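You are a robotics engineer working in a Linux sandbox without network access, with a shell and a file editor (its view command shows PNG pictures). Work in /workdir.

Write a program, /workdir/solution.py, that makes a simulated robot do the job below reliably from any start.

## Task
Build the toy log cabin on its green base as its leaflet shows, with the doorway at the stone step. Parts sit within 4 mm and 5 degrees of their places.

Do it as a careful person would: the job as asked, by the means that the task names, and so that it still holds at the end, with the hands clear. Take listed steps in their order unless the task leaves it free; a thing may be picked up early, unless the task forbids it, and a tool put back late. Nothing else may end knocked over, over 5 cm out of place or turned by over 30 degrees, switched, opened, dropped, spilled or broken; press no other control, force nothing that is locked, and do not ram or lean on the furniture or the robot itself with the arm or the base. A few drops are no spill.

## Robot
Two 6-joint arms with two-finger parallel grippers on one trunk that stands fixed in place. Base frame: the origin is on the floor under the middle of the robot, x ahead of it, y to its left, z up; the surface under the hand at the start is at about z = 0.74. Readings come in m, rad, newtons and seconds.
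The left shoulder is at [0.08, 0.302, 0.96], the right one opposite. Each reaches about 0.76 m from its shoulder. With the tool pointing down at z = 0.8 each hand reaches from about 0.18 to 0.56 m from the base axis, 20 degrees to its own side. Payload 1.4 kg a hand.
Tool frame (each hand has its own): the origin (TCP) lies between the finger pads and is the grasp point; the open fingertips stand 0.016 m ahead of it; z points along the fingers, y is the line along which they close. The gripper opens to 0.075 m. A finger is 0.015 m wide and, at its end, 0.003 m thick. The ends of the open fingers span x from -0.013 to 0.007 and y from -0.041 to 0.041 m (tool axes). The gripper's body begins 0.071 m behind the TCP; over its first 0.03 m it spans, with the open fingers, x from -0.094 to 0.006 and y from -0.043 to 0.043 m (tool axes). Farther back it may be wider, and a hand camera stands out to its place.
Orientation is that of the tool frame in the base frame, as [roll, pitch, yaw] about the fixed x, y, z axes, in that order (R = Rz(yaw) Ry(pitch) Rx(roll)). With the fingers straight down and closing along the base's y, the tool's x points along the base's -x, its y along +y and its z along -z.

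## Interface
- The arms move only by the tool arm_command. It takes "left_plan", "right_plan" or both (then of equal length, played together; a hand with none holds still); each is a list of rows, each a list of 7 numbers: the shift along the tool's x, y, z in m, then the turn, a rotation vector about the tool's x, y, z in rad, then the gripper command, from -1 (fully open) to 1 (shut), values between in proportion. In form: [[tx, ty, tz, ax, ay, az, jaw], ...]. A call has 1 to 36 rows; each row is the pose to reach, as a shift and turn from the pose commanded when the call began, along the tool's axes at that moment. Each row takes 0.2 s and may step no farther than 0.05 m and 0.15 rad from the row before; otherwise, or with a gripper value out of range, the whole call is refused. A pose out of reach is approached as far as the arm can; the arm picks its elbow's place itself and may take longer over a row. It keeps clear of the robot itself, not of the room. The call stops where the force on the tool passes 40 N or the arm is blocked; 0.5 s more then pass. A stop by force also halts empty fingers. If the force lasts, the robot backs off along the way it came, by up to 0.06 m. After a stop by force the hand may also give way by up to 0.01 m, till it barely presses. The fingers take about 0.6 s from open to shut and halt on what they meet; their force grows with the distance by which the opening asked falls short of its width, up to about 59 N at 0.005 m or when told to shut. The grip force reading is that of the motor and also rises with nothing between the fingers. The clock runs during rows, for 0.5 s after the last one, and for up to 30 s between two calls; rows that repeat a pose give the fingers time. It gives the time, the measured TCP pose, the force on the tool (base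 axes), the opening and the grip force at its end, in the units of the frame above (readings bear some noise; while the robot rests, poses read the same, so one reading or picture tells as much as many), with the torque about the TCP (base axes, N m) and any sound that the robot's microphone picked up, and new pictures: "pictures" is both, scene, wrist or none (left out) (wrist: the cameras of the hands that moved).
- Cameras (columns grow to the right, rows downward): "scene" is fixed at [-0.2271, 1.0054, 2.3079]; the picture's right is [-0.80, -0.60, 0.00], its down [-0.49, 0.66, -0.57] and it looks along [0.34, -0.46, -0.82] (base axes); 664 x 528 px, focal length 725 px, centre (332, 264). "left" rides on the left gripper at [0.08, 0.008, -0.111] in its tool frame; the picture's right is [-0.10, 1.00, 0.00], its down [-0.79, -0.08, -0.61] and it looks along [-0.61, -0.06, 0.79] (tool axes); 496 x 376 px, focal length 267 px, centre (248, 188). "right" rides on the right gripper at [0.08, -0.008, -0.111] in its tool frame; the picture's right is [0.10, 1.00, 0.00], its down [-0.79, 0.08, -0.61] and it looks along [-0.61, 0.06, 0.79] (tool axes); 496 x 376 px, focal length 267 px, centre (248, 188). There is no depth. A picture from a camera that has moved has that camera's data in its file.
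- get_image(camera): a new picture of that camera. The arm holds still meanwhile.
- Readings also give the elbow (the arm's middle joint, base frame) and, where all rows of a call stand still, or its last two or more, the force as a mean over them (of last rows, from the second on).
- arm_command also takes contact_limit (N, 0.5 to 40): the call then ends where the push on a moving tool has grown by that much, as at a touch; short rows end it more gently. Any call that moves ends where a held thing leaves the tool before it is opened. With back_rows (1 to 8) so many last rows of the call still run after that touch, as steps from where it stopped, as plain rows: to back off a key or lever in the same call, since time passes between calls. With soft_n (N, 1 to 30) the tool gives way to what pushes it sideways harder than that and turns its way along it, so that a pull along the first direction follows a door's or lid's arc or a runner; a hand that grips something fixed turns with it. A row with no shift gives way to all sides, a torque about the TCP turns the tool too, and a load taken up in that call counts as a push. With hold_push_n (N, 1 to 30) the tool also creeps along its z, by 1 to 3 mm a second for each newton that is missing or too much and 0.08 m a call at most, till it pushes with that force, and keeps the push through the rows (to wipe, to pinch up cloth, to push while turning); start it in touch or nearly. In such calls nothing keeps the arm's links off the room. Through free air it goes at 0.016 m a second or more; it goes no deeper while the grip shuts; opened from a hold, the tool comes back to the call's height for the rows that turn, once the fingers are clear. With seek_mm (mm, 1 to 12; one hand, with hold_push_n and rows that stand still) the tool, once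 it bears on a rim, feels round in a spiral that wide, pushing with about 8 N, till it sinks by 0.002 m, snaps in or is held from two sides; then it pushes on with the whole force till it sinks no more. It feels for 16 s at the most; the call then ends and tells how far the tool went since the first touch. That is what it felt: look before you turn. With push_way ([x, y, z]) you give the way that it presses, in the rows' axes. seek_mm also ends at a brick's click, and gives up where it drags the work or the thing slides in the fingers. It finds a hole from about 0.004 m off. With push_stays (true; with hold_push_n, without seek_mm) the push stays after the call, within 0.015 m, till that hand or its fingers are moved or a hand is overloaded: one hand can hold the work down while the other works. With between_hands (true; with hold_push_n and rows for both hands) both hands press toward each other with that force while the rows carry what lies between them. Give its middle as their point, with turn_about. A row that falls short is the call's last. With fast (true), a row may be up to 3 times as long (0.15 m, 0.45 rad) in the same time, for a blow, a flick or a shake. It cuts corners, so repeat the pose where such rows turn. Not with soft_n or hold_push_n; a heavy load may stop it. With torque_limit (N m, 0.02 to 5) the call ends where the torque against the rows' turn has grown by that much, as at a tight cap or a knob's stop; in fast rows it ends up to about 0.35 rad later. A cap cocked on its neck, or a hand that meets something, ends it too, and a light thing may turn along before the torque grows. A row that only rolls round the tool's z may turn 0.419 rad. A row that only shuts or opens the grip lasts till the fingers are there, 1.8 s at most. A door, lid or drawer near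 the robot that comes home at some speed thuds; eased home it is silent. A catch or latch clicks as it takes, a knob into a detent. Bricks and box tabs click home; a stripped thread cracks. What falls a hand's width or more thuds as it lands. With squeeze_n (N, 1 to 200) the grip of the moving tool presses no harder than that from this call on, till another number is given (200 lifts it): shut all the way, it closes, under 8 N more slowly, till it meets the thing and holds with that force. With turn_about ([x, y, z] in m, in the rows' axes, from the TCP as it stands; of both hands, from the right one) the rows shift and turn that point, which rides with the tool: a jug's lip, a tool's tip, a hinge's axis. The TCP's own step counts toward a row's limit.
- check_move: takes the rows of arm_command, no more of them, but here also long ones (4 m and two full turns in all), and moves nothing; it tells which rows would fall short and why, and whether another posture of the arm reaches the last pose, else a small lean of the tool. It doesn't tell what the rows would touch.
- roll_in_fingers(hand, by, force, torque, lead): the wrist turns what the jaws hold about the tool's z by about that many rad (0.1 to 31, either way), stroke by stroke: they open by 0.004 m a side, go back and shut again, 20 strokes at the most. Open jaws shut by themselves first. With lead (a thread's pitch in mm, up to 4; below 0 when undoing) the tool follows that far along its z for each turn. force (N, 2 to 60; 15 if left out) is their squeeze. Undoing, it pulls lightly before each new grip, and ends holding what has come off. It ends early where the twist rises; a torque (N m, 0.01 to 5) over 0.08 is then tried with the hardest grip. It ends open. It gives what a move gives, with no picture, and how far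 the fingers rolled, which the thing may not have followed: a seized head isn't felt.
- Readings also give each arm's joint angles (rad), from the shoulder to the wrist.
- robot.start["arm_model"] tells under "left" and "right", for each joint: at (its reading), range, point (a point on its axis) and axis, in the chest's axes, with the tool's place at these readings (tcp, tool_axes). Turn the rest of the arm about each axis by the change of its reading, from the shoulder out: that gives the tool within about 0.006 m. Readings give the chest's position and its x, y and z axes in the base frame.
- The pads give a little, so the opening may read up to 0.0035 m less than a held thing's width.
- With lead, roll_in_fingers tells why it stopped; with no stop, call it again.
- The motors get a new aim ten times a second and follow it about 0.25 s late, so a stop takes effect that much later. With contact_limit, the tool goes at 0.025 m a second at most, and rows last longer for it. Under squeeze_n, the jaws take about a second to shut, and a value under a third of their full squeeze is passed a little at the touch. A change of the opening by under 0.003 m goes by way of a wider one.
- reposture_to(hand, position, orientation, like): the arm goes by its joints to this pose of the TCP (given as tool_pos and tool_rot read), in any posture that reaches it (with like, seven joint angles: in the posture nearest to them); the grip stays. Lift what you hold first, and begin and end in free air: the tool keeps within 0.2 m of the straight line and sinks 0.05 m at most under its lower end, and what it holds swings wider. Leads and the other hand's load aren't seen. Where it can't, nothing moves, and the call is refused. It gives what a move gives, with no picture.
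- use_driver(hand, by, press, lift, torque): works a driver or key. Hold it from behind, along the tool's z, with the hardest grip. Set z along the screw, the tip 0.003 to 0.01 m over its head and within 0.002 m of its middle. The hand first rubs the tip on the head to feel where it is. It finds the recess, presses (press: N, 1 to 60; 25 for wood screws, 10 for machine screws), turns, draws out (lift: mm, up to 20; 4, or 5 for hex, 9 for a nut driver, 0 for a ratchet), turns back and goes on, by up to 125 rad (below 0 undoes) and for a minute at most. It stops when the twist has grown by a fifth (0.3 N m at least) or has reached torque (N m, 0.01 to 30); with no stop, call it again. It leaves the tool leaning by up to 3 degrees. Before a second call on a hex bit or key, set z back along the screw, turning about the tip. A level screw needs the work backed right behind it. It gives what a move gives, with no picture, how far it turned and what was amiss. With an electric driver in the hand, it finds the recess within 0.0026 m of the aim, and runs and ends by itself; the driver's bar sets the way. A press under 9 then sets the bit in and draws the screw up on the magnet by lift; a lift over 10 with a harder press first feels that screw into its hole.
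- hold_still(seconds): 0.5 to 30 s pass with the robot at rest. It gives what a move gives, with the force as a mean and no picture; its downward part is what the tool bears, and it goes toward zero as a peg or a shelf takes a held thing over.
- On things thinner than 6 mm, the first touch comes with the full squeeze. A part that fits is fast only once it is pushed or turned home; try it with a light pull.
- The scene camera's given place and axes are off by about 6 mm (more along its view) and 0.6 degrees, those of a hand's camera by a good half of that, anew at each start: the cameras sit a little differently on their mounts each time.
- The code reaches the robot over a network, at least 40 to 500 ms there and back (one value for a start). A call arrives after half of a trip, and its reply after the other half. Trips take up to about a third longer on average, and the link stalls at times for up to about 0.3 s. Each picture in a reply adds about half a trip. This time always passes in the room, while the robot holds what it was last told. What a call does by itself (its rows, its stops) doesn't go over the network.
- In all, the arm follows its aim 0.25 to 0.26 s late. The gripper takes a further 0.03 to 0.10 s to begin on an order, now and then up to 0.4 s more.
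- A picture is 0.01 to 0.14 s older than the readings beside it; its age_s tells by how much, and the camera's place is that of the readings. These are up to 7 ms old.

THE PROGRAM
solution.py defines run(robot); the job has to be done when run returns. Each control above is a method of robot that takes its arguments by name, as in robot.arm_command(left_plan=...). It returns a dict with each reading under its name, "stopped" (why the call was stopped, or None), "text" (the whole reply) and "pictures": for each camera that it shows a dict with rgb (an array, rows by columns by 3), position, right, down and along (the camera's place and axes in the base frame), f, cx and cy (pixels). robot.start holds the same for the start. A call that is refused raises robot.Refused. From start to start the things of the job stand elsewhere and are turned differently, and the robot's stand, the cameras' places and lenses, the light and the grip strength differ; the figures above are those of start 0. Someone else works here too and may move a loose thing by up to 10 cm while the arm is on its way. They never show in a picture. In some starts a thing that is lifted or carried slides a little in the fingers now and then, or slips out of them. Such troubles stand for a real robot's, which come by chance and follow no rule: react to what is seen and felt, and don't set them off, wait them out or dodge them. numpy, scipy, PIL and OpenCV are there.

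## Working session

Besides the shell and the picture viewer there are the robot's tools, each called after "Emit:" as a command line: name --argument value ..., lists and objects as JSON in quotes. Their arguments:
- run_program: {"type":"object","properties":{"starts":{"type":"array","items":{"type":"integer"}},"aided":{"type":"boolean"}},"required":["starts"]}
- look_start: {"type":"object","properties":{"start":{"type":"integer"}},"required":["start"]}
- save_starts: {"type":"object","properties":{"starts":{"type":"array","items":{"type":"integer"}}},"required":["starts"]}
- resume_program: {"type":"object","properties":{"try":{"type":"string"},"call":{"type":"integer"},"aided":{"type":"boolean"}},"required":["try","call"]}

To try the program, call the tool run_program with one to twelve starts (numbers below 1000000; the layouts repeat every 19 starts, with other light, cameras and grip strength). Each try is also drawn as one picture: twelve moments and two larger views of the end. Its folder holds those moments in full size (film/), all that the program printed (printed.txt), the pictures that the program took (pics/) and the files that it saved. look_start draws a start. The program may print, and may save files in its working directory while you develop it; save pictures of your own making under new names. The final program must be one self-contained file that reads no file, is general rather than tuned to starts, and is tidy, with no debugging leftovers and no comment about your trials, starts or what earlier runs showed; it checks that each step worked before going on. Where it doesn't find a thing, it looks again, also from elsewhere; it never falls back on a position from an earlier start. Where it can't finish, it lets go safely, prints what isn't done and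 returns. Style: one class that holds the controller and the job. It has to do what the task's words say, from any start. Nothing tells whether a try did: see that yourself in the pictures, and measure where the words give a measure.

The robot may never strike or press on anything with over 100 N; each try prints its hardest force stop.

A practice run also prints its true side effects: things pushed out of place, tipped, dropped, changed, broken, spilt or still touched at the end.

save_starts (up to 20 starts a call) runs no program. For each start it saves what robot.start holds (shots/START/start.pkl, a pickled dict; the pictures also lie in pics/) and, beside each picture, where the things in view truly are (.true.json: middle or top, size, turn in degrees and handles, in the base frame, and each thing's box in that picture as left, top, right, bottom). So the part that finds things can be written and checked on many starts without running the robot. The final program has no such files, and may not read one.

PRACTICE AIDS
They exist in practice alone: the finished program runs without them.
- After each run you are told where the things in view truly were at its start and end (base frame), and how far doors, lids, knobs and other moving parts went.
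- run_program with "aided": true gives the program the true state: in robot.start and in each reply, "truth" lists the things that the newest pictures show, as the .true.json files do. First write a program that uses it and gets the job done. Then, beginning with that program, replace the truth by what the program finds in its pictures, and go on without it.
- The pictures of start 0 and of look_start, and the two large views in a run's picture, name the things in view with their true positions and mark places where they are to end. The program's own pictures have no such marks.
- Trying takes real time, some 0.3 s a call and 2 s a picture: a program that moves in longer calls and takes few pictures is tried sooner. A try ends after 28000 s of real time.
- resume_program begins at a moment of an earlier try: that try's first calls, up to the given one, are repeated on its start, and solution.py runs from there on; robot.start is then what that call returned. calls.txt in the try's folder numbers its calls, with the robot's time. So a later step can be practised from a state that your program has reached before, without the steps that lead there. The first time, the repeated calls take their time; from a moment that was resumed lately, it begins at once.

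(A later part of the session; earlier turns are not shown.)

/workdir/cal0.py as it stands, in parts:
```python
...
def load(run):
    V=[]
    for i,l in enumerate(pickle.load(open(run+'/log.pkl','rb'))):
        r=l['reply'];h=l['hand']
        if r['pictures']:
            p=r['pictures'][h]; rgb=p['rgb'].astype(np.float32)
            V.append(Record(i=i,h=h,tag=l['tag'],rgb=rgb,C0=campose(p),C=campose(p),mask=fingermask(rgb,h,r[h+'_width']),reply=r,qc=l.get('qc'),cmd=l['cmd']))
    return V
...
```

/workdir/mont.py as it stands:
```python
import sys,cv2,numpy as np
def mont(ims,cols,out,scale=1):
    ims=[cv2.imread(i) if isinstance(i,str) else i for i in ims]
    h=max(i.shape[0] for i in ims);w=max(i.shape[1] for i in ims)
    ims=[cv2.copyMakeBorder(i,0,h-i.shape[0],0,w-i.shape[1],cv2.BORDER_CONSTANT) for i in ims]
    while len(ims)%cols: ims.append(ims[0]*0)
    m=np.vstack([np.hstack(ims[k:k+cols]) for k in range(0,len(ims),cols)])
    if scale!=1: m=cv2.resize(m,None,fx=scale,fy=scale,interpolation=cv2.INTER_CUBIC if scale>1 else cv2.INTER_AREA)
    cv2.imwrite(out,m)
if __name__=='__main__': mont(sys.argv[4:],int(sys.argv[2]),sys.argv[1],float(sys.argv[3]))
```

```bash
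cd /workdir && cat vis0.py cal0.py
```

```text
import numpy as np, cv2
from types import SimpleNamespace as Record
from kin import *
TABLE,GREEN,WOOD,BROWN,RED,GREY,STONE,FINGER=range(8)
def prism(outline,axis,lo,hi,colour,at=(0,0,0)):
    o=np.array(outline,float)
    if (o[:,0]*np.roll(o[:,1],-1)-o[:,1]*np.roll(o[:,0],-1)).sum()<0:o=o[::-1]
    d=np.roll(o,-1,0)-o
    side=np.c_[d[:,1],-d[:,0]]/np.linalg.norm(d,axis=1)[:,None]
    k=len(o); low,high=np.insert(o,axis,lo,1),np.insert(o,axis,hi,1)
    low=(low+at)/1000;high=(high+at)/1000
    side=np.insert(side,axis,0,1); cap=np.tile(np.eye(3)[axis],(k,1))
    normals=np.vstack([side,-cap[:1],cap[:1]]); on=np.vstack([low,low[:1],high[:1]])
    edges=np.stack([np.vstack([low,low,high]),np.vstack([high,np.roll(low,-1,0),np.roll(high,-1,0)]),np.vstack([side]*3),np.vstack([np.roll(side,1,0),-cap,cap])],1)
    return Record(corners=np.vstack([low,high]),normals=normals,offsets=(normals*on).sum(1),edges=edges,colour=colour)
def box(x,y,z,colour): return prism([(x[0],y[0]),(x[1],y[0]),(x[1],y[1]),(x[0],y[1])],2,z[0],z[1],colour)
def pm(v): return (-v,v)
def section(r,lo,hi,n):
    a=np.linspace(np.arcsin(lo/r),np.arcsin(hi/r),n)
    h=np.c_[r*np.cos(a),r*np.sin(a)]
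    return np.vstack([h,h[::-1]*[-1,1]])
def log(P,half,notches,axis=0,at=(0,0,0),low=None):
    cuts=[-half]+[c+s*P['nw'] for c in notches for s in (-1,1)]+[half]
    out=[]
    for i,(a,b) in enumerate(zip(cuts,cuts[1:])):
        h=P['nz'] if i%2 else P['lh']
        out.append(prism(section(P['r'],-h if low is None else low,h,5 if i%2 else 9),axis,a,b,WOOD,at))
    return out
P0=dict(r=10.5,lh=9.5,nz=4.75,nw=12,X=55,Y=40,ll=82,lm=67,ls=27,bt=18,by=0,sz=22.5,sx=22,sy0=-74,sy1=-54,sh=4,
  gt=9,gn=12,gd=4.75,gs=7.5,gf=41,gh=50,gx=66,gz=18,glx=69,glz=24,gez=20,
  rl=82,rw=6,rh=18,rn=10.5,rd=4,pw=3.5,ph=10, cw=11,cc=14,ch=30,ct=4,co=4.5,
  fz0=6,fz1=10,fz2=19,fr=2.5,fp=39,fe=78,fw=33.5,fcx=40,fcw=3,fcy=28)
def shapes(P):
    S={}
    S['long']=log(P,P['ll'],pm(P['X']));S['medium']=log(P,P['lm'],pm(P['Y']));S['short']=log(P,P['ls'],[0])
    S['base']=[box(pm(110),pm(95),(0,P['bt']),GREEN),box(pm(P['sx']),(P['sy0'],P['sy1']),(P['bt'],P['bt']+P['sh']),STONE)]
    for s in (-1,1): S['base']+=log(P,P['lm'],pm(P['Y']),1,(s*P['X'],P['by'],P['sz']),max(P['bt']-P['sz'],-9))
    g=[box(pm(P['gs']),pm(P['gt']),(P['gd'],P['gf']),BROWN),box(pm(P['Y']-P['gn']),pm(P['gt']),(0,P['gd']),BROWN)]
    for s in (-1,1):
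        m=np.array([s,1])
        for o in ([(P['gs'],P['gd']),(P['gx'],P['gd']),(P['gx'],P['gz']),(P['gs'],P['gh'])],[(P['gx'],P['gd']),(76,P['gd']),(76,P['gez']),(P['glx'],P['glz']),(P['gx'],P['gz'])],[(P['Y']+P['gn'],0),(76,0),(76,P['gd']),(P['Y']+P['gn'],P['gd'])]):
            g.append(prism(np.array(o)*m,1,-P['gt'],P['gt'],BROWN))
    S['gable']=g
    S['ridge']=[box(pm(P['rl']),pm(P['rw']),(P['rd'],P['rh']),BROWN),box(pm(P['pw']),pm(P['pw']),(P['rh'],P['rh']+P['ph']),BROWN)]+[box(x,pm(P['rw']),(0,P['rd']),BROWN) for x in [(-P['rl'],-P['X']-P['rn']),pm(P['X']-P['rn']),(P['X']+P['rn'],P['rl'])]]
    c=[box(pm(P['cw']),pm(P['cw']),(0,P['ch']-P['ct']),GREY)];z=(P['ch']-P['ct'],P['ch'])
    for s in (-1,1): c+=[box((s*P['co'],s*P['cc']),pm(P['cc']),z,GREY),box(pm(P['co']),(s*P['co'],s*P['cc']),z,GREY)]
    S['chimney']=c
    S['roof']=[box(pm(82),pm(P['fw']),(P['fz0'],P['fz1']),RED)]+[box((x-P['fr'],x+P['fr']),pm(P['fw']),(P['fz1'],P['fz2']),RED) for x in (-P['fe'],-P['fp'],0,P['fp'],P['fe'])]+[box((x-P['fcw'],x+P['fcw']),pm(P['fcy']),(0,P['fz0']),RED) for x in pm(P['fcx'])]
    return {k:Record(pieces=v,edges=np.vstack([p.edges for p in v]),corners=np.vstack([p.corners for p in v])) for k,v in S.items()}
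def apply(T,p): return p@T[:3,:3].T+T[:3,3]
def project(K,p): return p[...,:2]/np.maximum(p[...,2:],1e-3)*K[0]+K[1:]
def cast(K,items,uv):
    """items: (shape, pose in camera). Returns depth, item, colour, normal"""
    rays=np.c_[(uv-K[1:])/K[0],np.ones(len(uv))]
    depth=np.full(len(uv),9.);who=np.full(len(uv),-1);col=np.zeros(len(uv),int);nor=np.zeros((len(uv),3))
    for i,(sh,T) in enumerate(items):
        c=apply(T,sh.corners)
        if c[:,2].max()<.02: continue
        p=project(K,c); near=np.flatnonzero(((uv>=p.min(0))&(uv<=p.max(0))).all(1))
        if not len(near):continue
        eye=-T[:3,:3].T@T[:3,3]; u=uv[near]
        for pc in sh.pieces:
            p=project(K,apply(T,pc.corners)); k=near[((u>=p.min(0))&(u<=p.max(0))).all(1)]
            if not len(k):continue
            n=pc.normals@T[:3,:3].T; den=rays[k]@n.T; t=(pc.offsets-pc.normals@eye)/np.where(np.abs(den)<1e-9,1e-9,den)
            tin=np.where(den<0,t,-9); f=tin.argmax(1); tin=tin.max(1)
            hit=(tin<np.where(den>=0,t,9).min(1))&(tin>.01)&(tin<depth[k]); k=k[hit]
            depth[k]=tin[hit];who[k]=i;col[k]=pc.colour;nor[k]=n[f[hit]]
    return depth,who,col,nor
def outline(K,items,size,spacing=3.,only=None):
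    out=[]
    for i,(sh,T) in enumerate(items):
        if only is not None and i not in only: continue
        E=sh.edges; eye=-T[:3,:3].T@T[:3,3]; v=eye-E[:,0]
        f1,f2=(v*E[:,2]).sum(1)>0,(v*E[:,3]).sum(1)>0
        a,b=apply(T,E[:,0]),apply(T,E[:,1])
        e=np.flatnonzero(((f1!=f2)|(f1&f2&((E[:,2]*E[:,3]).sum(1)<.7)))&(np.maximum(a[:,2],b[:,2])>.03))
        L=np.linalg.norm(a[e]-b[e],axis=1)*K[0]/np.maximum((a[e,2]+b[e,2])/2,.05)/spacing
        n=(L+(e*.618)%1).astype(int); idx=np.repeat(e,n)
        t=(np.arange(n.sum())-np.repeat(n.cumsum()-n,n)+.5)/np.repeat(n,n)
        p=a[idx]+t[:,None]*(b-a)[idx]; uv=project(K,p); d=project(K,p+.01*(b-a)[idx])-uv
        ok=(p[:,2]>.03)&(uv>3).all(1)&(uv<np.array(size)-4).all(1)&(np.linalg.norm(d,axis=1)>.004*np.linalg.norm((b-a)[idx],axis=1)*K[0]/np.maximum(p[:,2],.01))
        d=d[ok]/np.linalg.norm(d[ok],axis=1)[:,None]
        out.append((np.full(ok.sum(),i),idx[ok],t[ok],p[ok],uv[ok],np.c_[-d[:,1],d[:,0]]))
    item,edge,t,p,uv,n=[np.concatenate(x) for x in zip(*out)]
    N=len(uv)
    depth,who,col,nor=[x.reshape(4,N,*x.shape[1:]) for x in cast(K,items,np.vstack([uv-.15*n,uv+.15*n,uv-1.8*n,uv+1.8*n]))]
    seen=(depth[:2].min(0)>p[:,2]-.0012)&(who[:2]==item).any(0)
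    step=(col[0]!=col[1])|(who[0]!=who[1])|(np.abs(depth[0]-depth[1])>.003)|((nor[0]*nor[1]).sum(1)<.7)
    clean=(col[0]==col[2])&(col[1]==col[3])&((col[0]!=col[1])|(((nor[0]*nor[2]).sum(1)>.7)&((nor[1]*nor[3]).sum(1)>.7)))
    ok=seen&step&clean
    return Record(item=item[ok],edge=edge[ok],t=t[ok],uv=uv[ok],n=n[ok],before=col[0][ok],after=col[1][ok])
def chroma(rgb):
    l=np.log(rgb+5); return np.stack([l[...,0]-l[...,1],l[...,1]-l[...,2],np.log(rgb.mean(-1)+12)],-1)
def classify(rgb):
    c=chroma(cv2.GaussianBlur(rgb,(0,0),.7)); a,b=c[...,0],c[...,1]; v=rgb.max(-1)
    L=np.full(a.shape,GREY,np.uint8)
    L[(a<.0+.15*b)]=TABLE
    L[(b-1.5*a>.52)&(b>.35)]=GREEN
    L[(a>.24)&(b>.33)&(v>45)]=WOOD
    L[(a>.36)&(b<1.6*a-.2)&(v>35)]=BROWN
    L[(a>.5)&(b<.8*a-.2)&(v>30)]=RED
    return L
# direction in (a,b) that tells two colours apart
CEN=np.array([(-.15,0),(-.05,.7),(.45,.75),(.58,.6),(1.,.25),(.1,.15),(.1,.2),(.15,.2)])
def measure(rgb,E,reach):
    s=np.arange(-reach-2.5,reach+2.51,.5,dtype=np.float32); tang=E.n[:,::-1]*[1,-1]; prof=0
    for o in (-1,0,1):
        q=((E.uv+o*tang)[:,None]+s[None,:,None]*E.n[:,None]-.5).astype(np.float32)
        prof=prof+cv2.remap(rgb,q[...,0],q[...,1],cv2.INTER_LINEAR,borderMode=cv2.BORDER_REPLICATE)/3
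    C=chroma(prof); w=CEN[E.after]-CEN[E.before]; gap=np.linalg.norm(w,axis=1)
    byc=gap>.45
    w=w*np.where(np.abs(w[:,:1])>.4,[1,.15],[1,1]); w=w-np.where(np.abs(w[:,:1])<.4,np.c_[w[:,1],0*gap],0)*byc[:,None]; w/=np.maximum(np.linalg.norm(w,axis=1),1e-6)[:,None]
    D=C[:,4:]-C[:,:-4]; sm=s[2:-2]
    g=np.where(byc[:,None],(D[...,:2]*w[:,None]).sum(-1),np.linalg.norm(D,axis=-1))
    peak=np.zeros_like(g,bool); peak[:,1:-1]=(g[:,1:-1]>=g[:,2:])&(g[:,1:-1]>g[:,:-2]); peak&=np.abs(sm)<=reach
    sc=np.where(peak,np.minimum(g,.4)*np.exp(-(sm/reach)**2),0); k=sc.argmax(1); r=np.arange(len(k)); strength=g[r,k]*peak[r,k]
    k=np.clip(k+2,3,len(s)-4)
    win=prof[r[:,None],k[:,None]+np.arange(-3,4)]; A,B=win[:,0],win[:,-1]; d=B-A
    mid=chroma((A+B)/2)[:,None,:2]
    f=np.where(byc[:,None],((chroma(win)[...,:2]-mid)*w[:,None]).sum(-1),((win-(A+B)[:,None]/2)*d[:,None]).sum(-1))
    up=(f[:,:-1]<=0)&(f[:,1:]>0); j=np.where(up,np.abs(np.arange(6)-2.5),9).argmin(1)
    off=s[k]+.5*(j-3+f[r,j]/np.minimum(f[r,j]-f[r,j+1],-1e-9))
    ok=up.any(1)&(strength>.09)
    return off,ok*np.minimum(strength/.25,1)*np.where(byc,1,.6)
def skew(p):
    z=0*p[:,0]; return np.stack([np.c_[z,-p[:,2],p[:,1]],np.c_[p[:,2],z,-p[:,0]],np.c_[-p[:,1],p[:,0],z]],1)
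def twist(d): return pose(rv(d[3:]),d[:3])
def draw(rgb,E,off=None,w=None,s=3):
    im=cv2.resize(np.clip((rgb[...,::-1]/255)**.8*255,0,255).astype(np.uint8),None,fx=s,fy=s,interpolation=cv2.INTER_CUBIC)
    for i,u in enumerate(E.uv):
        c=(0,255,0) if w is None or (w[i]>0 and abs(off[i])<.6) else (0,255,255) if w[i]>0 else (255,0,255)
        cv2.circle(im,(int(u[0]*s*8-4),int(u[1]*s*8-4)),8,c,-1,cv2.LINE_AA,3)
    return im
from vis0 import *
import pickle,sys
from mont import mont
np.set_printoptions(precision=2,suppress=True,linewidth=170)
NAME={'cabin base':'base','short log':'short','long log':'long','medium log':'medium','gable':'gable','roof panel':'roof'}
def flat(x,y,yaw,z): return pose(rv([0,0,np.radians(yaw)]),[x,y,z])
def things(truth):
    return [[NAME[t['name']],flat(*t['centre'][:2],t['yaw']+(90 if t['name']=='gable' else 0),.7495 if 'log' in t['name'] else .74)] for t in truth if t['name'] in NAME]
def campose(p): return pose(Rot.from_matrix(np.array([p['right'],p['down'],p['along']]).T).as_matrix(),p['position'])
def fingermask(rgb,h,width):
    v=cv2.GaussianBlur(rgb,(0,0),1); m=np.zeros(rgb.shape[:2],np.uint8); d=(0.075-width)*900
    cv2.fillPoly(m,[np.int32([[195+d,140],[165+d,140],[0,300],[0,376],[496,376],[496,300],[335-d,140],[305-d,140],[305-d,280],[195+d,280]])],1); return m>0
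def coarse(S,objs,C,K,rgb,mask):
    L=classify(rgb)[2::4,2::4]; obs=np.stack([L==GREEN,(L==WOOD)|(L==BROWN),L==RED,L==TABLE],-1).astype(np.float32)*~mask[2::4,2::4,None]
    g=np.stack(np.meshgrid(np.arange(-48+2.5,496+48,4),np.arange(-48+2.5,376+48,4)),-1); best=None
    for rz in (-.06,-.03,0,.03,.06):
        C2=C@twist([0,0,0,0,0,rz]); col=cast(K,[(S[k],inv(C2)@T) for k,T in objs],g.reshape(-1,2))[2].reshape(g.shape[:2])
        pr=np.stack([col==GREEN,(col==WOOD)|(col==BROWN),col==RED,-1.*(col!=TABLE)],-1).astype(np.float32)
        r=cv2.matchTemplate(pr,obs,cv2.TM_CCORR); _,v,_,loc=cv2.minMaxLoc(r)
        if best is None or v>best[0]: best=(v,C2@twist([0,0,0,-(loc[1]*4-48)/K[0]*.85,(loc[0]*4-48)/K[0]*.85,0]))
    return best[1]
def points(S,objs,E):
    p=np.zeros((len(E.t),3))
    for i in np.unique(E.item):
        m=E.item==i; e=S[objs[i][0]].edges[E.edge[m]]; p[m]=e[:,0]+E.t[m,None]*(e[:,1]-e[:,0])
    return p
def resid(objs,C,K,E,p):
    Ts=np.array([inv(C)@T for k,T in objs])[E.item]; pc=np.einsum('nij,nj->ni',Ts[:,:3,:3],p)+Ts[:,:3,3]
    r=((project(K,pc)-E.uv)*E.n).sum(1)-E.off
    g=np.c_[E.n,-(E.n*pc[:,:2]).sum(1)/pc[:,2]]*K[0]/pc[:,2:]
    go=np.einsum('ni,nij->nj',g,Ts[:,:3,:3])
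    return r,-np.c_[g,np.cross(pc,g)],np.c_[go,np.cross(p,go)],go
def observe(S,objs,v,K,reach):
    E=outline(K,[(S[k],inv(v.C)@T) for k,T in objs],(496,376)); E.off,E.w=measure(v.rgb,E,reach); E.w=E.w*~v.mask[E.uv[:,1].astype(int),E.uv[:,0].astype(int)]; return E
def fitcam(S,objs,v,K,reaches):
    for reach in reaches:
        E=observe(S,objs,v,K,reach); p=points(S,objs,E)
        for it in range(4):
            r,Jc,_,_=resid(objs,v.C,K,E,p); w=E.w/(1+(r/(reach/5))**2)
            v.C=v.C@twist(np.linalg.solve(Jc.T@(Jc*w[:,None])+np.diag([1e4]*3+[1e3]*3),-Jc.T@(w*r)))
    v.E=E
def bundle(P,objs,V,K,free,reach,prior,fitf=False):
    S=shapes(P); nv,no=len(V),len(objs); n=6*nv+3*no+len(free)+1
    for v in V: v.E=observe(S,objs,v,K,reach)
    for it in range(3):
        S=shapes(P); Sd=[shapes({**P,k:P[k]+.01}) for k in free]; H=np.zeros((n,n));b=np.zeros(n); rs=[]
        for i,v in enumerate(V):
            E=v.E;p=points(S,objs,E); r,Jc,Jo,go=resid(objs,v.C,K,E,p); w=E.w/(1+(r/(reach/4))**2)**2/.25/4
            Jm=np.zeros((len(r),n)); Jm[:,6*i:6*i+6]=Jc
            for a,c in enumerate((0,1,5)): Jm[np.arange(len(r)),6*nv+3*E.item+a]=Jo[:,c]
            for a,s in enumerate(Sd): Jm[:,6*nv+3*no+a]=((points(s,objs,E)-p)*go).sum(1)/.01
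            Jm[:,-1]=((E.uv-K[1:])*E.n).sum(1)/K[0]
            u=np.flatnonzero(np.abs(Jm).sum(0)); Ju=Jm[:,u]; H[np.ix_(u,u)]+=Ju.T@(Ju*w[:,None]); b[u]-=Ju.T@(w*r); rs.append(r[E.w>0]); v.r=r
        H+=np.diag([1e4,1e4,1e4,1e3,1e3,1e3]*nv+[1e4,1e4,1e2]*no+[.3]*len(free)+[.01 if fitf else 1e9])
        for j,T in enumerate(prior):
            D=inv(objs[j][1])@T; W=np.array([4e6,4e6,4e4]); k=6*nv+3*j+np.arange(3); H[k,k]+=W; b[k]+=W*[D[0,3],D[1,3],logm(D[:3,:3])[2]]
        d=np.linalg.solve(H,b)
        for i,v in enumerate(V): v.C=v.C@twist(d[6*i:6*i+6])
        for j,o in enumerate(objs): e=d[6*nv+3*j:][:3]; o[1]=o[1]@twist([e[0],e[1],0,0,0,e[2]])
        for a,k in enumerate(free): P[k]+=d[6*nv+3*no+a]
        K[0]+=d[-1]
    print('median res',np.median(np.abs(np.concatenate(rs))),'f',K[0])
    return np.sqrt(np.diag(np.linalg.inv(H)))[6*nv+3*no:]
def load(run):
    V=[]
    for i,l in enumerate(pickle.load(open(run+'/log.pkl','rb'))):
        r=l['reply'];h=l['hand']
        if r['pictures']:
            p=r['pictures'][h]; rgb=p['rgb'].astype(np.float32)
            V.append(Record(i=i,h=h,tag=l['tag'],rgb=rgb,C0=campose(p),C=campose(p),mask=fingermask(rgb,h,r[h+'_width']),reply=r,qc=l.get('qc'),cmd=l['cmd']))
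    return V
if __name__=='__main__':
    V=load('runs/006_start9'); P=dict(P0); S=shapes(P); K=np.array([267.3,248,188])
    objs=things(V[0].reply['truth']); prior=[o[1].copy() for o in objs]; print([o[0] for o in objs])
    ims=[]
    for v in V:
        if v.tag=='parts':continue
        v.C=coarse(S,objs,v.C,K,v.rgb,v.mask); fitcam(S,objs,v,K,[14,10,6,4,2.5]); D=inv(v.C0)@v.C
        print(v.i,v.h,v.tag,(v.C[:3,3]-v.C0[:3,3])*1000,np.degrees(logm(v.C[:3,:3]@v.C0[:3,:3].T)),(v.E.w>0).sum(),np.median(np.abs(v.E.off[v.E.w>0])).round(2))
        ims.append(draw(v.rgb,v.E,v.E.off,v.E.w,2))
    mont([ims[6],ims[8],ims[-1],ims[-3]],2,'v/a.png')
    pickle.dump([v.C for v in V],open('c9.pkl','wb'))
```

```bash
cd /workdir && cat cal1.py cal2.py cal3.py e3.py; ls runs runs/006_start9 | head -50
```

```text
from cal0 import *
V=load('runs/006_start9'); P=dict(P0,by=10,sy0=-62,sy1=-42); S=shapes(P); K=np.array([267.3,248,188])
objs=things(V[0].reply['truth']); prior=[o[1].copy() for o in objs]
VI={v.i:v for v in V}
def back(v,u,z):
    d=v.C[:3,:3]@np.r_[(np.array(u)-K[1:])/K[0],1]; return v.C[:3,3]+d*(z-v.C[2,3])/d[2]
def un(x,y,c,r): return (496-(x-645*c)/1.3,230-(y-299*r)/1.3)
for v in V:
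    if v.h=='left': v.C=pose(rv(np.radians([-1.9,-2,.4]))@v.C0[:3,:3],v.C0[:3,3]+[-.009,-.003,-.001])
    else: v.C=pose(rv(np.radians([-.9,.7,-.6]))@v.C0[:3,:3],v.C0[:3,3]+[.001,.001,-.006])
    if v.i not in (28,49,50,27,29,30,47,48,51):
        if v.i!=43: v.C=coarse(S,objs,v.C,K,v.rgb,v.mask)
        fitcam(S,objs,v,K,[14,10,6,4,2.5])
ch=back(VI[32],(208,225),.77); a=back(VI[25],un(981,33,1,0),.758); b=back(VI[25],un(949,143,1,0),.768); print(ch,a,b)
objs.append(['ridge',flat(*b[:2],np.degrees(np.arctan2(*(a-b)[1::-1])),.74)]); objs.append(['chimney',flat(*ch[:2],10,.74)])
a=back(VI[50],un(1386,1348,2,4),.75);b=back(VI[50],un(1809,1392,2,4),.75); print(a,b,np.linalg.norm(a-b))
yaw=np.arctan2(*(a-b)[1::-1]); c=(a+b)/2+.0335*np.array([np.sin(yaw),-np.cos(yaw),0]); objs.append(['roof',flat(*c[:2],np.degrees(yaw),.74)])
def fitobj(j,views,reaches):
    for reach in reaches:
        H=np.diag([1e4,1e4,10.]);g=np.zeros(3)
        for v in views:
            E=observe(S,objs,v,K,reach); r,_,Jo,_=resid(objs,v.C,K,E,points(S,objs,E)); w=E.w*(E.item==j)/(1+(r/reach*3)**2); Jo=Jo[:,[0,1,5]]; H+=Jo.T@(Jo*w[:,None]); g-=Jo.T@(w*r)
        e=np.linalg.solve(H,g); objs[j][1]=objs[j][1]@twist([e[0],e[1],0,0,0,e[2]])
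fitobj(16,[VI[i] for i in (25,26,7,32)],[8,6,4,4,3]); fitobj(18,[VI[i] for i in (7,46,1)],[14,12,10,8,6,4,4,3]); 
# chimney yaw from view 28
a,b=back(VI[28],un(930,522,1,1),.77),back(VI[28],un(993,527,1,1),.77); objs[17][1][:3,:3]=rv([0,0,np.arctan2(*(a-b)[1::-1])]); print(np.linalg.norm(a-b))
fitobj(17,[VI[32]],[5,4,3,3])
for i,u,pt in [(28,un(966,492,1,1),objs[17][1][:3,3]+[0,0,.03]),(29,un(1624,408,2,1),objs[17][1][:3,3]+[0,0,.03]),(30,un(319,697,0,2),objs[17][1][:3,3]+[0,0,.03]),(49,un(973,1313,1,4),apply(objs[18][1],np.array([0,-.0335,.019]))),(50,un(1607,1314,2,4),apply(objs[18][1],np.array([0,-.0335,.019])))]:
    v=VI[i]; pc=apply(inv(v.C),pt); v.C=v.C@twist([*(pc[:2]-(np.array(u)-K[1:])/K[0]*pc[2]),0,0,0,0])
for i in (27,28,29,30,47,48,49,50,51): fitcam(S,objs,VI[i],K,[12,8,6,4,3,3])
V=[v for v in V if v.tag!='small' or v.i<19]; V=[v for v in V if v.tag!='jaw' or v.i in (1,34)]
free=[k for k in P if k not in ('fcx','fcw','fcy','X','Y','ll','lm','ls','lh')]
for reach in (6,5,4,3,3,2,2): sd=bundle(P,objs,V,K,free,reach,prior)
print({k:(round(float(P[k]),2),round(float(s),2)) for k,s in zip(free,sd)})
pickle.dump((P,objs,V,prior),open('b9.pkl','wb'))
def cr(i,x,y,w,h,s=4):
    v=VI[i]; return cv2.rotate(draw(v.rgb,v.E,v.E.off,v.E.w,s)[y*s:(y+h)*s,x*s:(x+w)*s],cv2.ROTATE_180)
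mont([cr(27,110,50,290,110,3),cr(28,200,20,200,90),cr(50,80,50,345,100,3),cr(51,110,30,230,110),cr(29,190,70,200,100),cr(48,160,50,250,110)],2,'v/a.png')
from cal0 import *
from scipy.optimize import least_squares
K=np.array([267.3,248,188])
def mount(h):
    s=1 if h=='left' else -1
    R=np.array([[-.0977*s,.9952,0],[-.7865,-.0772*s,-.6128],[-.6098,-.0599*s,.7903]]).T
    return pose(Rot.from_matrix(R).as_matrix(),[.0804,.0077*s,-.1103])
def loft(a,b,s,gap):
    c=np.array([[[x,s*(y+gap),r[0]] for x,y in((r[1],r[3]),(r[2],r[3]),(r[2],r[4]),(r[1],r[4]))] for r in(a,b)])/1000
    low,high=c; side=np.cross(np.roll(low,-1,0)-low,high-low); side/=np.linalg.norm(side,axis=1)[:,None]
    side*=np.sign(((low-c.mean((0,1)))*side).sum(1))[:,None]; cap=np.tile([0,0,np.sign(b[0]-a[0])],(4,1))
    normals=np.vstack([side,-cap[:1],cap[:1]]); on=np.vstack([low,low[:1],high[:1]])
    edges=np.stack([np.vstack([low,low,high]),np.vstack([high,np.roll(low,-1,0),np.roll(high,-1,0)]),np.vstack([side]*3),np.vstack([np.roll(side,1,0),-cap,cap])],1)
    return Record(corners=c.reshape(-1,3),normals=normals,offsets=(normals*on).sum(1),edges=edges,colour=FINGER)
def hand(F,w):
    v=[loft(a,b,s,w*500) for s in(-1,1) for a,b in zip(F,F[1:])]
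    return Record(pieces=v,edges=np.vstack([p.edges for p in v]),corners=np.vstack([p.corners for p in v]))
if __name__=='__main__':
    M=inv(mount('left'))
    for name,obs in dict(tip=[(335,57),(680,28),(415,549),(596,534)],kink=[(280,131),(745,100),(368,631),(645,602)],corner=[(88,318),(930,240),(208,815),(795,762)],step=[(226,308),(803,274),(351,799),(672,782)],back=[(350,110),(672,60),(429,600),(590,570)]).items():
        uv=np.array([(50+x/2.5,140+(y%500)/2.5) for x,y in obs])
        f=lambda p:(project(K,apply(M,np.array([[p[0],s*(p[1]+w)+p[3],p[2]] for w in(37.55,19.05) for s in(-1,1)])/1000))-uv).ravel()
        r=least_squares(f,[0,0,0,0]); print(name,r.x,np.abs(r.fun).max())
    # back inner edge: rays onto plane y=1.5 from inner face
    for u,s in [((189.6,314.8),-1),((190,250),-1),((334,274.8),1),((326,220),1)]:
        C=mount('left'); d=C[:3,:3]@np.r_[(np.array(u)-K[1:])/K[0],1]
        print(u,[(C[:3,3]+d*(s*(.03755+y)-C[1,3])/d[1])*1000 for y in(0,.002)])
from cal2 import *
F=np.array([[16,2.3,-3.5,0,2.5],[10,2,-9,0,4],[-8,.5,-25,1,8.5],[-30,1,-40,2.5,18],[-50,2,-55,4,27]],float); F0=F.copy()
G=[]
for i in range(19):
    s=pickle.load(open(f'shots/{i}/start.pkl','rb'))
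    for h in('left','right'): G.append(Record(h=h,C=mount(h),views=[(s['pictures'][h]['rgb'].astype(np.float32),s[h+'_width'])]))
for run,idx in [('runs/006_start9',(1,2,3,4,5,10,25,28)),('runs/006_start9',(34,35,36,37,38,45,49))]:
    V=[v for v in load(run) if v.i in idx]; G.append(Record(h=V[0].h,C=mount(V[0].h),views=[(v.rgb,v.reply[v.h+'_width']) for v in V]))
free=[(r,c) for r in range(5) for c in range(5) if (r,c) not in[(0,0),(0,3),(1,3),(3,0),(4,0)]]
def obs(g,rgb,w,reach):
    E=outline(K,[(hand(F,w),inv(g.C))],(496,376),2); E.off,E.w=measure(rgb,E,reach); E.w=E.w*(E.before!=E.after)*(E.uv[:,1]<255); return E
for reach in (16,12,8,5,4,3,3,2,2):
    n=6*len(G)+len(free); H=np.zeros((n,n)); b=np.zeros(n); rs=[]
    for i,g in enumerate(G):
        for rgb,w in g.views:
            E=obs(g,rgb,w,reach); S={'h':hand(F,w)}; o=[('h',np.eye(4))]; p=points(S,o,E); r,Jc,_,go=resid(o,g.C,K,E,p); wt=E.w/(1+(r/reach*3)**2)**2; rs.append(r[wt>0]); g.E=E
            Jm=np.zeros((len(r),n)); Jm[:,6*i:6*i+6]=Jc
            if reach<10:
              for a,k in enumerate(free):
                F2=F.copy();F2[k]+=.01; Jm[:,6*len(G)+a]=((points({'h':hand(F2,w)},o,E)-p)*go).sum(1)/.01
            H+=Jm.T@(Jm*wt[:,None]); b-=Jm.T@(wt*r)
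        D=inv(g.C)@mount(g.h); W=np.array([1/.003**2]*3+[1/.005**2]*3); k=6*i+np.arange(6); H[k,k]+=W; b[k]+=W*np.r_[D[:3,3],logm(D[:3,:3])]
    for a,k in enumerate(free): H[6*len(G)+a,6*len(G)+a]+=.2; b[6*len(G)+a]+=.2*(F0[k]-F[k])
    d=np.linalg.solve(H,b)
    for i,g in enumerate(G): g.C=g.C@twist(d[6*i:6*i+6])
    for a,k in enumerate(free): F[k]+=d[6*len(G)+a]
    print(np.median(np.abs(np.concatenate(rs))))
print(F)
D=np.array([np.r_[(inv(mount(g.h))@g.C)[:3,3]*1000,np.degrees(logm((inv(mount(g.h))@g.C)[:3,:3]))] for g in G]); print(D[18:20],D[-2:],D.mean(0),D.std(0),np.abs(D).max(0))
pickle.dump((F,G[-2].C,G[-1].C),open('f.pkl','wb'))
mont([draw(g.views[-1][0],g.E,g.E.off,g.E.w,3)[400:800,250:1250] for g in (G[4],G[5],G[12],G[-1])],2,'v/a.png')
def run(robot):
    e=Ex(robot)
    try: job(e)
    finally: e.save()
def job(e):
    rng=np.random.default_rng(1)
    B=[.365,.115,.765]
    e.go('right',tool([.28,-.38,1.0]),tag='park')
    h='left'
    for j in (-1,-.5,0,.5,1,-1):
        e.jaw[h]=j; e.go(h,look(h,B,.33,-30,-5,row=150),pic='wrist',tag='jaw',hold=3)
    for yaw,pitch,roll,d in [(-30,0,0,.25),(-100,0,0,.25),(-130,-10,10,.3),(-60,15,-10,.25),(0,0,0,.25),(60,0,0,.27),(30,0,10,.3),(-30,20,0,.25)]:
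        e.go(h,look(h,B,d,yaw,pitch,roll,row=130),pic='wrist',tag='base')
    e.go(h,look(h,B,.25,-30,0,row=130),pic='wrist',tag='base')
    q0,_,_=e.arm[h].ik(e.cmd[h],e.q(h))
    for k in range(8):
        e.go(h,e.arm[h].fk(q0+np.array([.02,.045,.04,.05,.05,.05])*rng.choice([-1,1],6)),tag='small',pic='wrist',hold=1)
    for tgt,yaw,pitch,d in [([.498,.30,.752],0,0,.19),([.498,.30,.752],-80,0,.19),([.498,.30,.752],80,0,.19),([.49,.30,.755],0,25,.17),([.522,.529,.755],20,10,.17),([.522,.529,.755],90,30,.16),([.522,.529,.755],40,45,.15),([.3,.35,.75],0,-10,.3),([.33,.5,.75],30,-10,.3)]:
        e.go(h,look(h,tgt,d,yaw,pitch,row=90),pic='wrist',tag='parts')
    e.go(h,tool([.28,.42,1.0]),tag='park')
    h='right'
    for j in (-1,-.5,0,.5,1,-1):
        e.jaw[h]=j; e.go(h,look(h,B,.33,50,-5,row=150),pic='wrist',tag='jaw',hold=3)
    for yaw,pitch,roll,d in [(50,0,0,.25),(110,0,0,.25),(0,0,0,.25),(-40,0,0,.27),(50,20,0,.25)]:
        e.go(h,look(h,B,d,yaw,pitch,roll,row=130),pic='wrist',tag='base')
    for tgt,yaw,pitch,d in [([.42,-.146,.752],0,0,.2),([.42,-.146,.752],90,0,.2),([.42,-.2,.752],90,40,.16),([.42,-.2,.752],90,55,.15),([.626,-.178,.752],10,45,.17),([.626,-.178,.752],10,55,.16),([.262,-.375,.77],-90,25,.2),([.262,-.375,.77],-70,0,.2),([.3,-.2,.75],10,-10,.33)]:
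        e.go(h,look(h,tgt,d,yaw,pitch,row=100),pic='wrist',tag='parts')
    e.save()
runs:
002_start6
003_start10
004_start10
005_start9
006_start9

runs/006_start9:
calls.txt
film
film.png
log.pkl
pics
printed.txt
solution.py
```

View /workdir/start0/pics/000_scene.png

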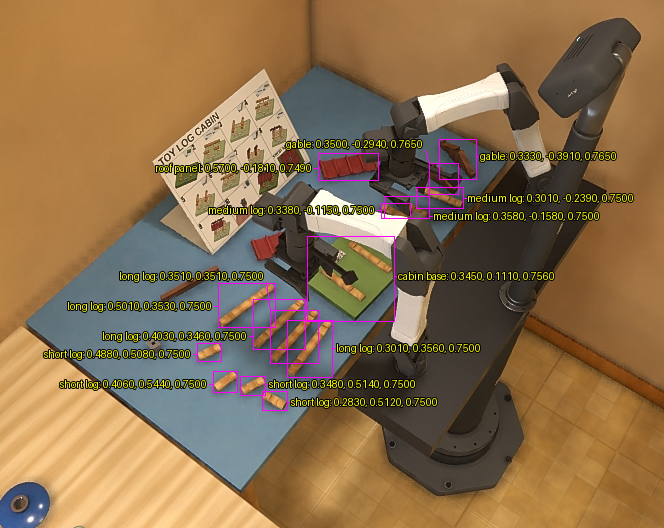

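```bash
cd /workdir && ls v shots/0 shots/0/pics pics | head -80; cat mont.py; python -c "
import pickle
s=pickle.load(open('shots/0/start.pkl','rb'))
print(s.keys())
print(s['arm_model'])
print(s['text'])
"; cat shots/0/pics/*scene.true.json | head -c 1500
```

```text
pics:

shots/0:
pics
start.pkl

shots/0/pics:
000_left.json
000_left.png
000_left.true.json
000_right.json
000_right.png
000_right.true.json
000_scene.json
000_scene.png
000_scene.true.json

v:
a.png
b.png
c.png
sc0.png
sc12.png
sc16.png
sc4.png
sc8.png
import sys,cv2,numpy as np
def mont(ims,cols,out,scale=1):
    ims=[cv2.imread(i) if isinstance(i,str) else i for i in ims]
    h=max(i.shape[0] for i in ims);w=max(i.shape[1] for i in ims)
    ims=[cv2.copyMakeBorder(i,0,h-i.shape[0],0,w-i.shape[1],cv2.BORDER_CONSTANT) for i in ims]
    while len(ims)%cols: ims.append(ims[0]*0)
    m=np.vstack([np.hstack(ims[k:k+cols]) for k in range(0,len(ims),cols)])
    if scale!=1: m=cv2.resize(m,None,fx=scale,fy=scale,interpolation=cv2.INTER_CUBIC if scale>1 else cv2.INTER_AREA)
    cv2.imwrite(out,m)
if __name__=='__main__': mont(sys.argv[4:],int(sys.argv[2]),sys.argv[1],float(sys.argv[3]))
dict_keys(['stopped', 'text', 'clock', 'left_tool_pos', 'left_tool_rot', 'left_contact_force', 'left_moment', 'left_width', 'left_grasp_force', 'left_joint angles', 'left_elbow', 'right_tool_pos', 'right_tool_rot', 'right_contact_force', 'right_moment', 'right_width', 'right_grasp_force', 'right_joint angles', 'right_elbow', 'chest position', 'chest axes', 'pictures', 'arm_model'])
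{'left': {'at': [-0.10664, 0.01693, 0.0, 1.69437, 1.41808, 1.58528, -0.13038], 'range': [[-2.58309, 3.01942], [-1.53589, 2.05949], [0.0, 0.0], [0.03491, 3.05433], [-1.53589, 1.53589], [0.03491, 3.10669], [-2.05949, 2.05949]], 'point': [[0.06, 0.3, -0.0409], [0.0799, 0.3021, 0.0], [0.0799, 0.3021, 0.0], [0.0843, 0.3026, 0.264], [0.3339, 0.3293, 0.2891], [0.3741, 0.3336, 0.2155], [0.3352, 0.33, 0.1798]], 'axis': [[0.0, 0.0, -1.0], [-0.1065, 0.9943, 0.0], [0.0, 0.0, 0.0], [-0.1065, 0.9943, 0.0], [-0.1065, 0.9943, 0.0], [0.9942, 0.1065, 0.0122], [-0.0106, -0.0156, 0.9998]], 'slides': [False, False, False, False, False, False, False], 'tcp': [0.2926, 0.3331, 0.0483], 'tool_axes': [[-0.9997, 0.0236, -0.0103], [0.0234, 0.9996, 0.0159], [0.0106, 0.0156, -0.9998]]}, 'right': {'at': [0.82816, 0.39671, 0.0, 1.4111, 1.3179, 1.5523, 0.81018], 'range': [[-2.58309, 3.01942], [-1.53589, 2.05949], [0.0, 0.0], [0.03491, 3.05433], [-1.53589, 1.53589], [0.03491, 3.10669], [-2.05949, 2.05949]], 'point': [[0.06, -0.3, -0.0409], [0.0735, -0.2852, 0.0], [0.0735, -0.2852, 0.0], [0.1425, -0.2101, 0.2435], [0.313, -0.0243, 0.2443], [0.3406, 0.0057, 0.1709], [0.3138, -0.0226, 0.135]], 'axis': [[0.0, 0.0, 1.0], [-0.7367, 0.6762, 0.0], [0.0, 0.0, 0.0], [-0.7367, 0.6762, 0.0], [-0.7367, 0.6762, 0.0], [-0.6761, -0.7366, -0.0159], [-0.0028, 0.0242, -0.9997]], 'slides': [False, False, False, False, False, False, False], 'tcp': [0.2694, -0.0202, 0.0041], 'tool_axes': [[-0.9998, -0.0182, 0.0024], [-0.0181, 0.9995, 0.0242], [-0.0028, 0.0242, -0.9997]]}}
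clock: 0.0
left_tool_pos: [0.2926, 0.3331, 1.0084]
left_tool_rot: [3.126, 0.011, 3.119]
left_contact_force: [-0.7, -0.2, -0.6]
left_moment: [-0.02, 0.01, -0.01]
left_width: 0.0749
left_grasp_force: 0.0
left_joint angles: [-0.106, 0.017, 0.0, 1.695, 1.417, 1.585, -0.131]
left_elbow: [0.0834, 0.3021, 1.2242]
right_tool_pos: [0.2693, -0.0201, 0.9641]
right_tool_rot: [3.117, -0.002, -3.122]
right_contact_force: [-0.3, -1.4, -0.1]
right_moment: [-0.01, -0.03, 0.02]
right_width: 0.0751
right_grasp_force: 0.1
right_joint angles: [0.829, 0.396, 0.0, 1.412, 1.318, 1.552, 0.81]
right_elbow: [0.146, -0.2102, 1.2045]
chest position: [-0.0, -0.0, 0.96]
chest axes: [[1.0, 0.0004, 0.0], [-0.0004, 1.0, 0.0], [0.0, 0.0, 1.0]]
{"time_s": 0.0, "things": [{"name": "cabin base", "centre": [0.345, 0.111, 0.756], "size": [0.22, 0.19, 0.032], "yaw": 86.0, "tilt": 0, "foot_top_z": [0.74, 0.772], "box": [307, 236, 394, 321]}, {"name": "short log", "centre": [0.348, 0.514, 0.75], "size": [0.054, 0.021, 0.019], "yaw": -112.0, "tilt": 0, "foot_top_z": [0.74, 0.759], "box": [240, 376, 265, 395]}, {"name": "short log", "centre": [0.283, 0.512, 0.75], "size": [0.054, 0.021, 0.019], "yaw": -173.0, "tilt": 0, "foot_top_z": [0.74, 0.759], "box": [262, 391, 287, 410]}, {"name": "long log", "centre": [0.301, 0.356, 0.75], "size": [0.164, 0.021, 0.019], "yaw": -87.0, "tilt": 0, "foot_top_z": [0.74, 0.759], "box": [287, 320, 332, 377]}, {"name": "medium log", "centre": [0.315, -0.046, 0.75], "size": [0.134, 0.021, 0.019], "yaw": -6.0, "tilt": 0, "foot_top_z": [0.74, 0.759]}, {"name": "medium log", "centre": [0.338, -0.115, 0.75], "size": [0.134, 0.021, 0.019], "yaw": 2.0, "tilt": 0, "foot_top_z": [0.74, 0.759], "box": [381, 203, 410, 218]}, {"name": "short log", "centre": [0.406, 0.544, 0.75], "size": [0.054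, 0.021, 0.019], "yaw": -103.0, "tilt": 0, "foot_top_z": [0.74, 0.759], "box": [213, 371, 237, 392]}, {"name": "short log", "centre": [0.488, 0.508, 0.75], "size": [0.054, 0.021, 0.019], "yaw": -114.0, "tilt": 0, "foot_top_z": [0.74, 0.759], "box": [197, 343, 221, 361]}, {"name": "long log", "centre": [0.351, 0.351, 0.75], "size": [0.164, 0.021, 0.019], "yaw": -91.0, "tilt": 0, "foot_top_z": [0.74, 0.759], "box": [2
```

```bash
cd /workdir && ls runs/003_start10/pics runs/002_start6/pics| head -60; python -c "
import pickle,cv2,numpy as np
from mont import mont
L=pickle.load(open('runs/003_start10/log.pkl','rb'))
ims=[]
for i,l in enumerate(L):
    r=l['reply']
    for h,p in (r['pictures'] or {}).items():
        im=cv2.rotate(p['rgb'][...,::-1].copy(),cv2.ROTATE_180); cv2.putText(im,str(i)+h,(5,20),0,.6,(0,255,255),2); ims.append(im)
print(len(ims))
mont(ims[:16],4,'v/a.png',.9)
"
```

```text
runs/002_start6/pics:
000_left.json
000_left.png
000_right.json
000_right.png
000_scene.json
000_scene.png

runs/003_start10/pics:
000_left.json
000_left.png
000_right.json
000_right.png
000_scene.json
000_scene.png
004_left.json
004_left.png
006_left.json
006_left.png
007_left.json
007_left.png
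008_left.json
008_left.png
009_left.json
009_left.png
011_left.json
011_left.png
013_left.json
013_left.png
015_left.json
015_left.png
016_left.json
016_left.png
018_left.json
018_left.png
020_left.json
020_left.png
022_left.json
022_left.png
023_left.json
023_left.png
026_right.json
026_right.png
027_right.json
027_right.png
029_right.json
029_right.png
030_right.json
030_right.png
032_right.json
032_right.png
033_right.json
033_right.png
19
```

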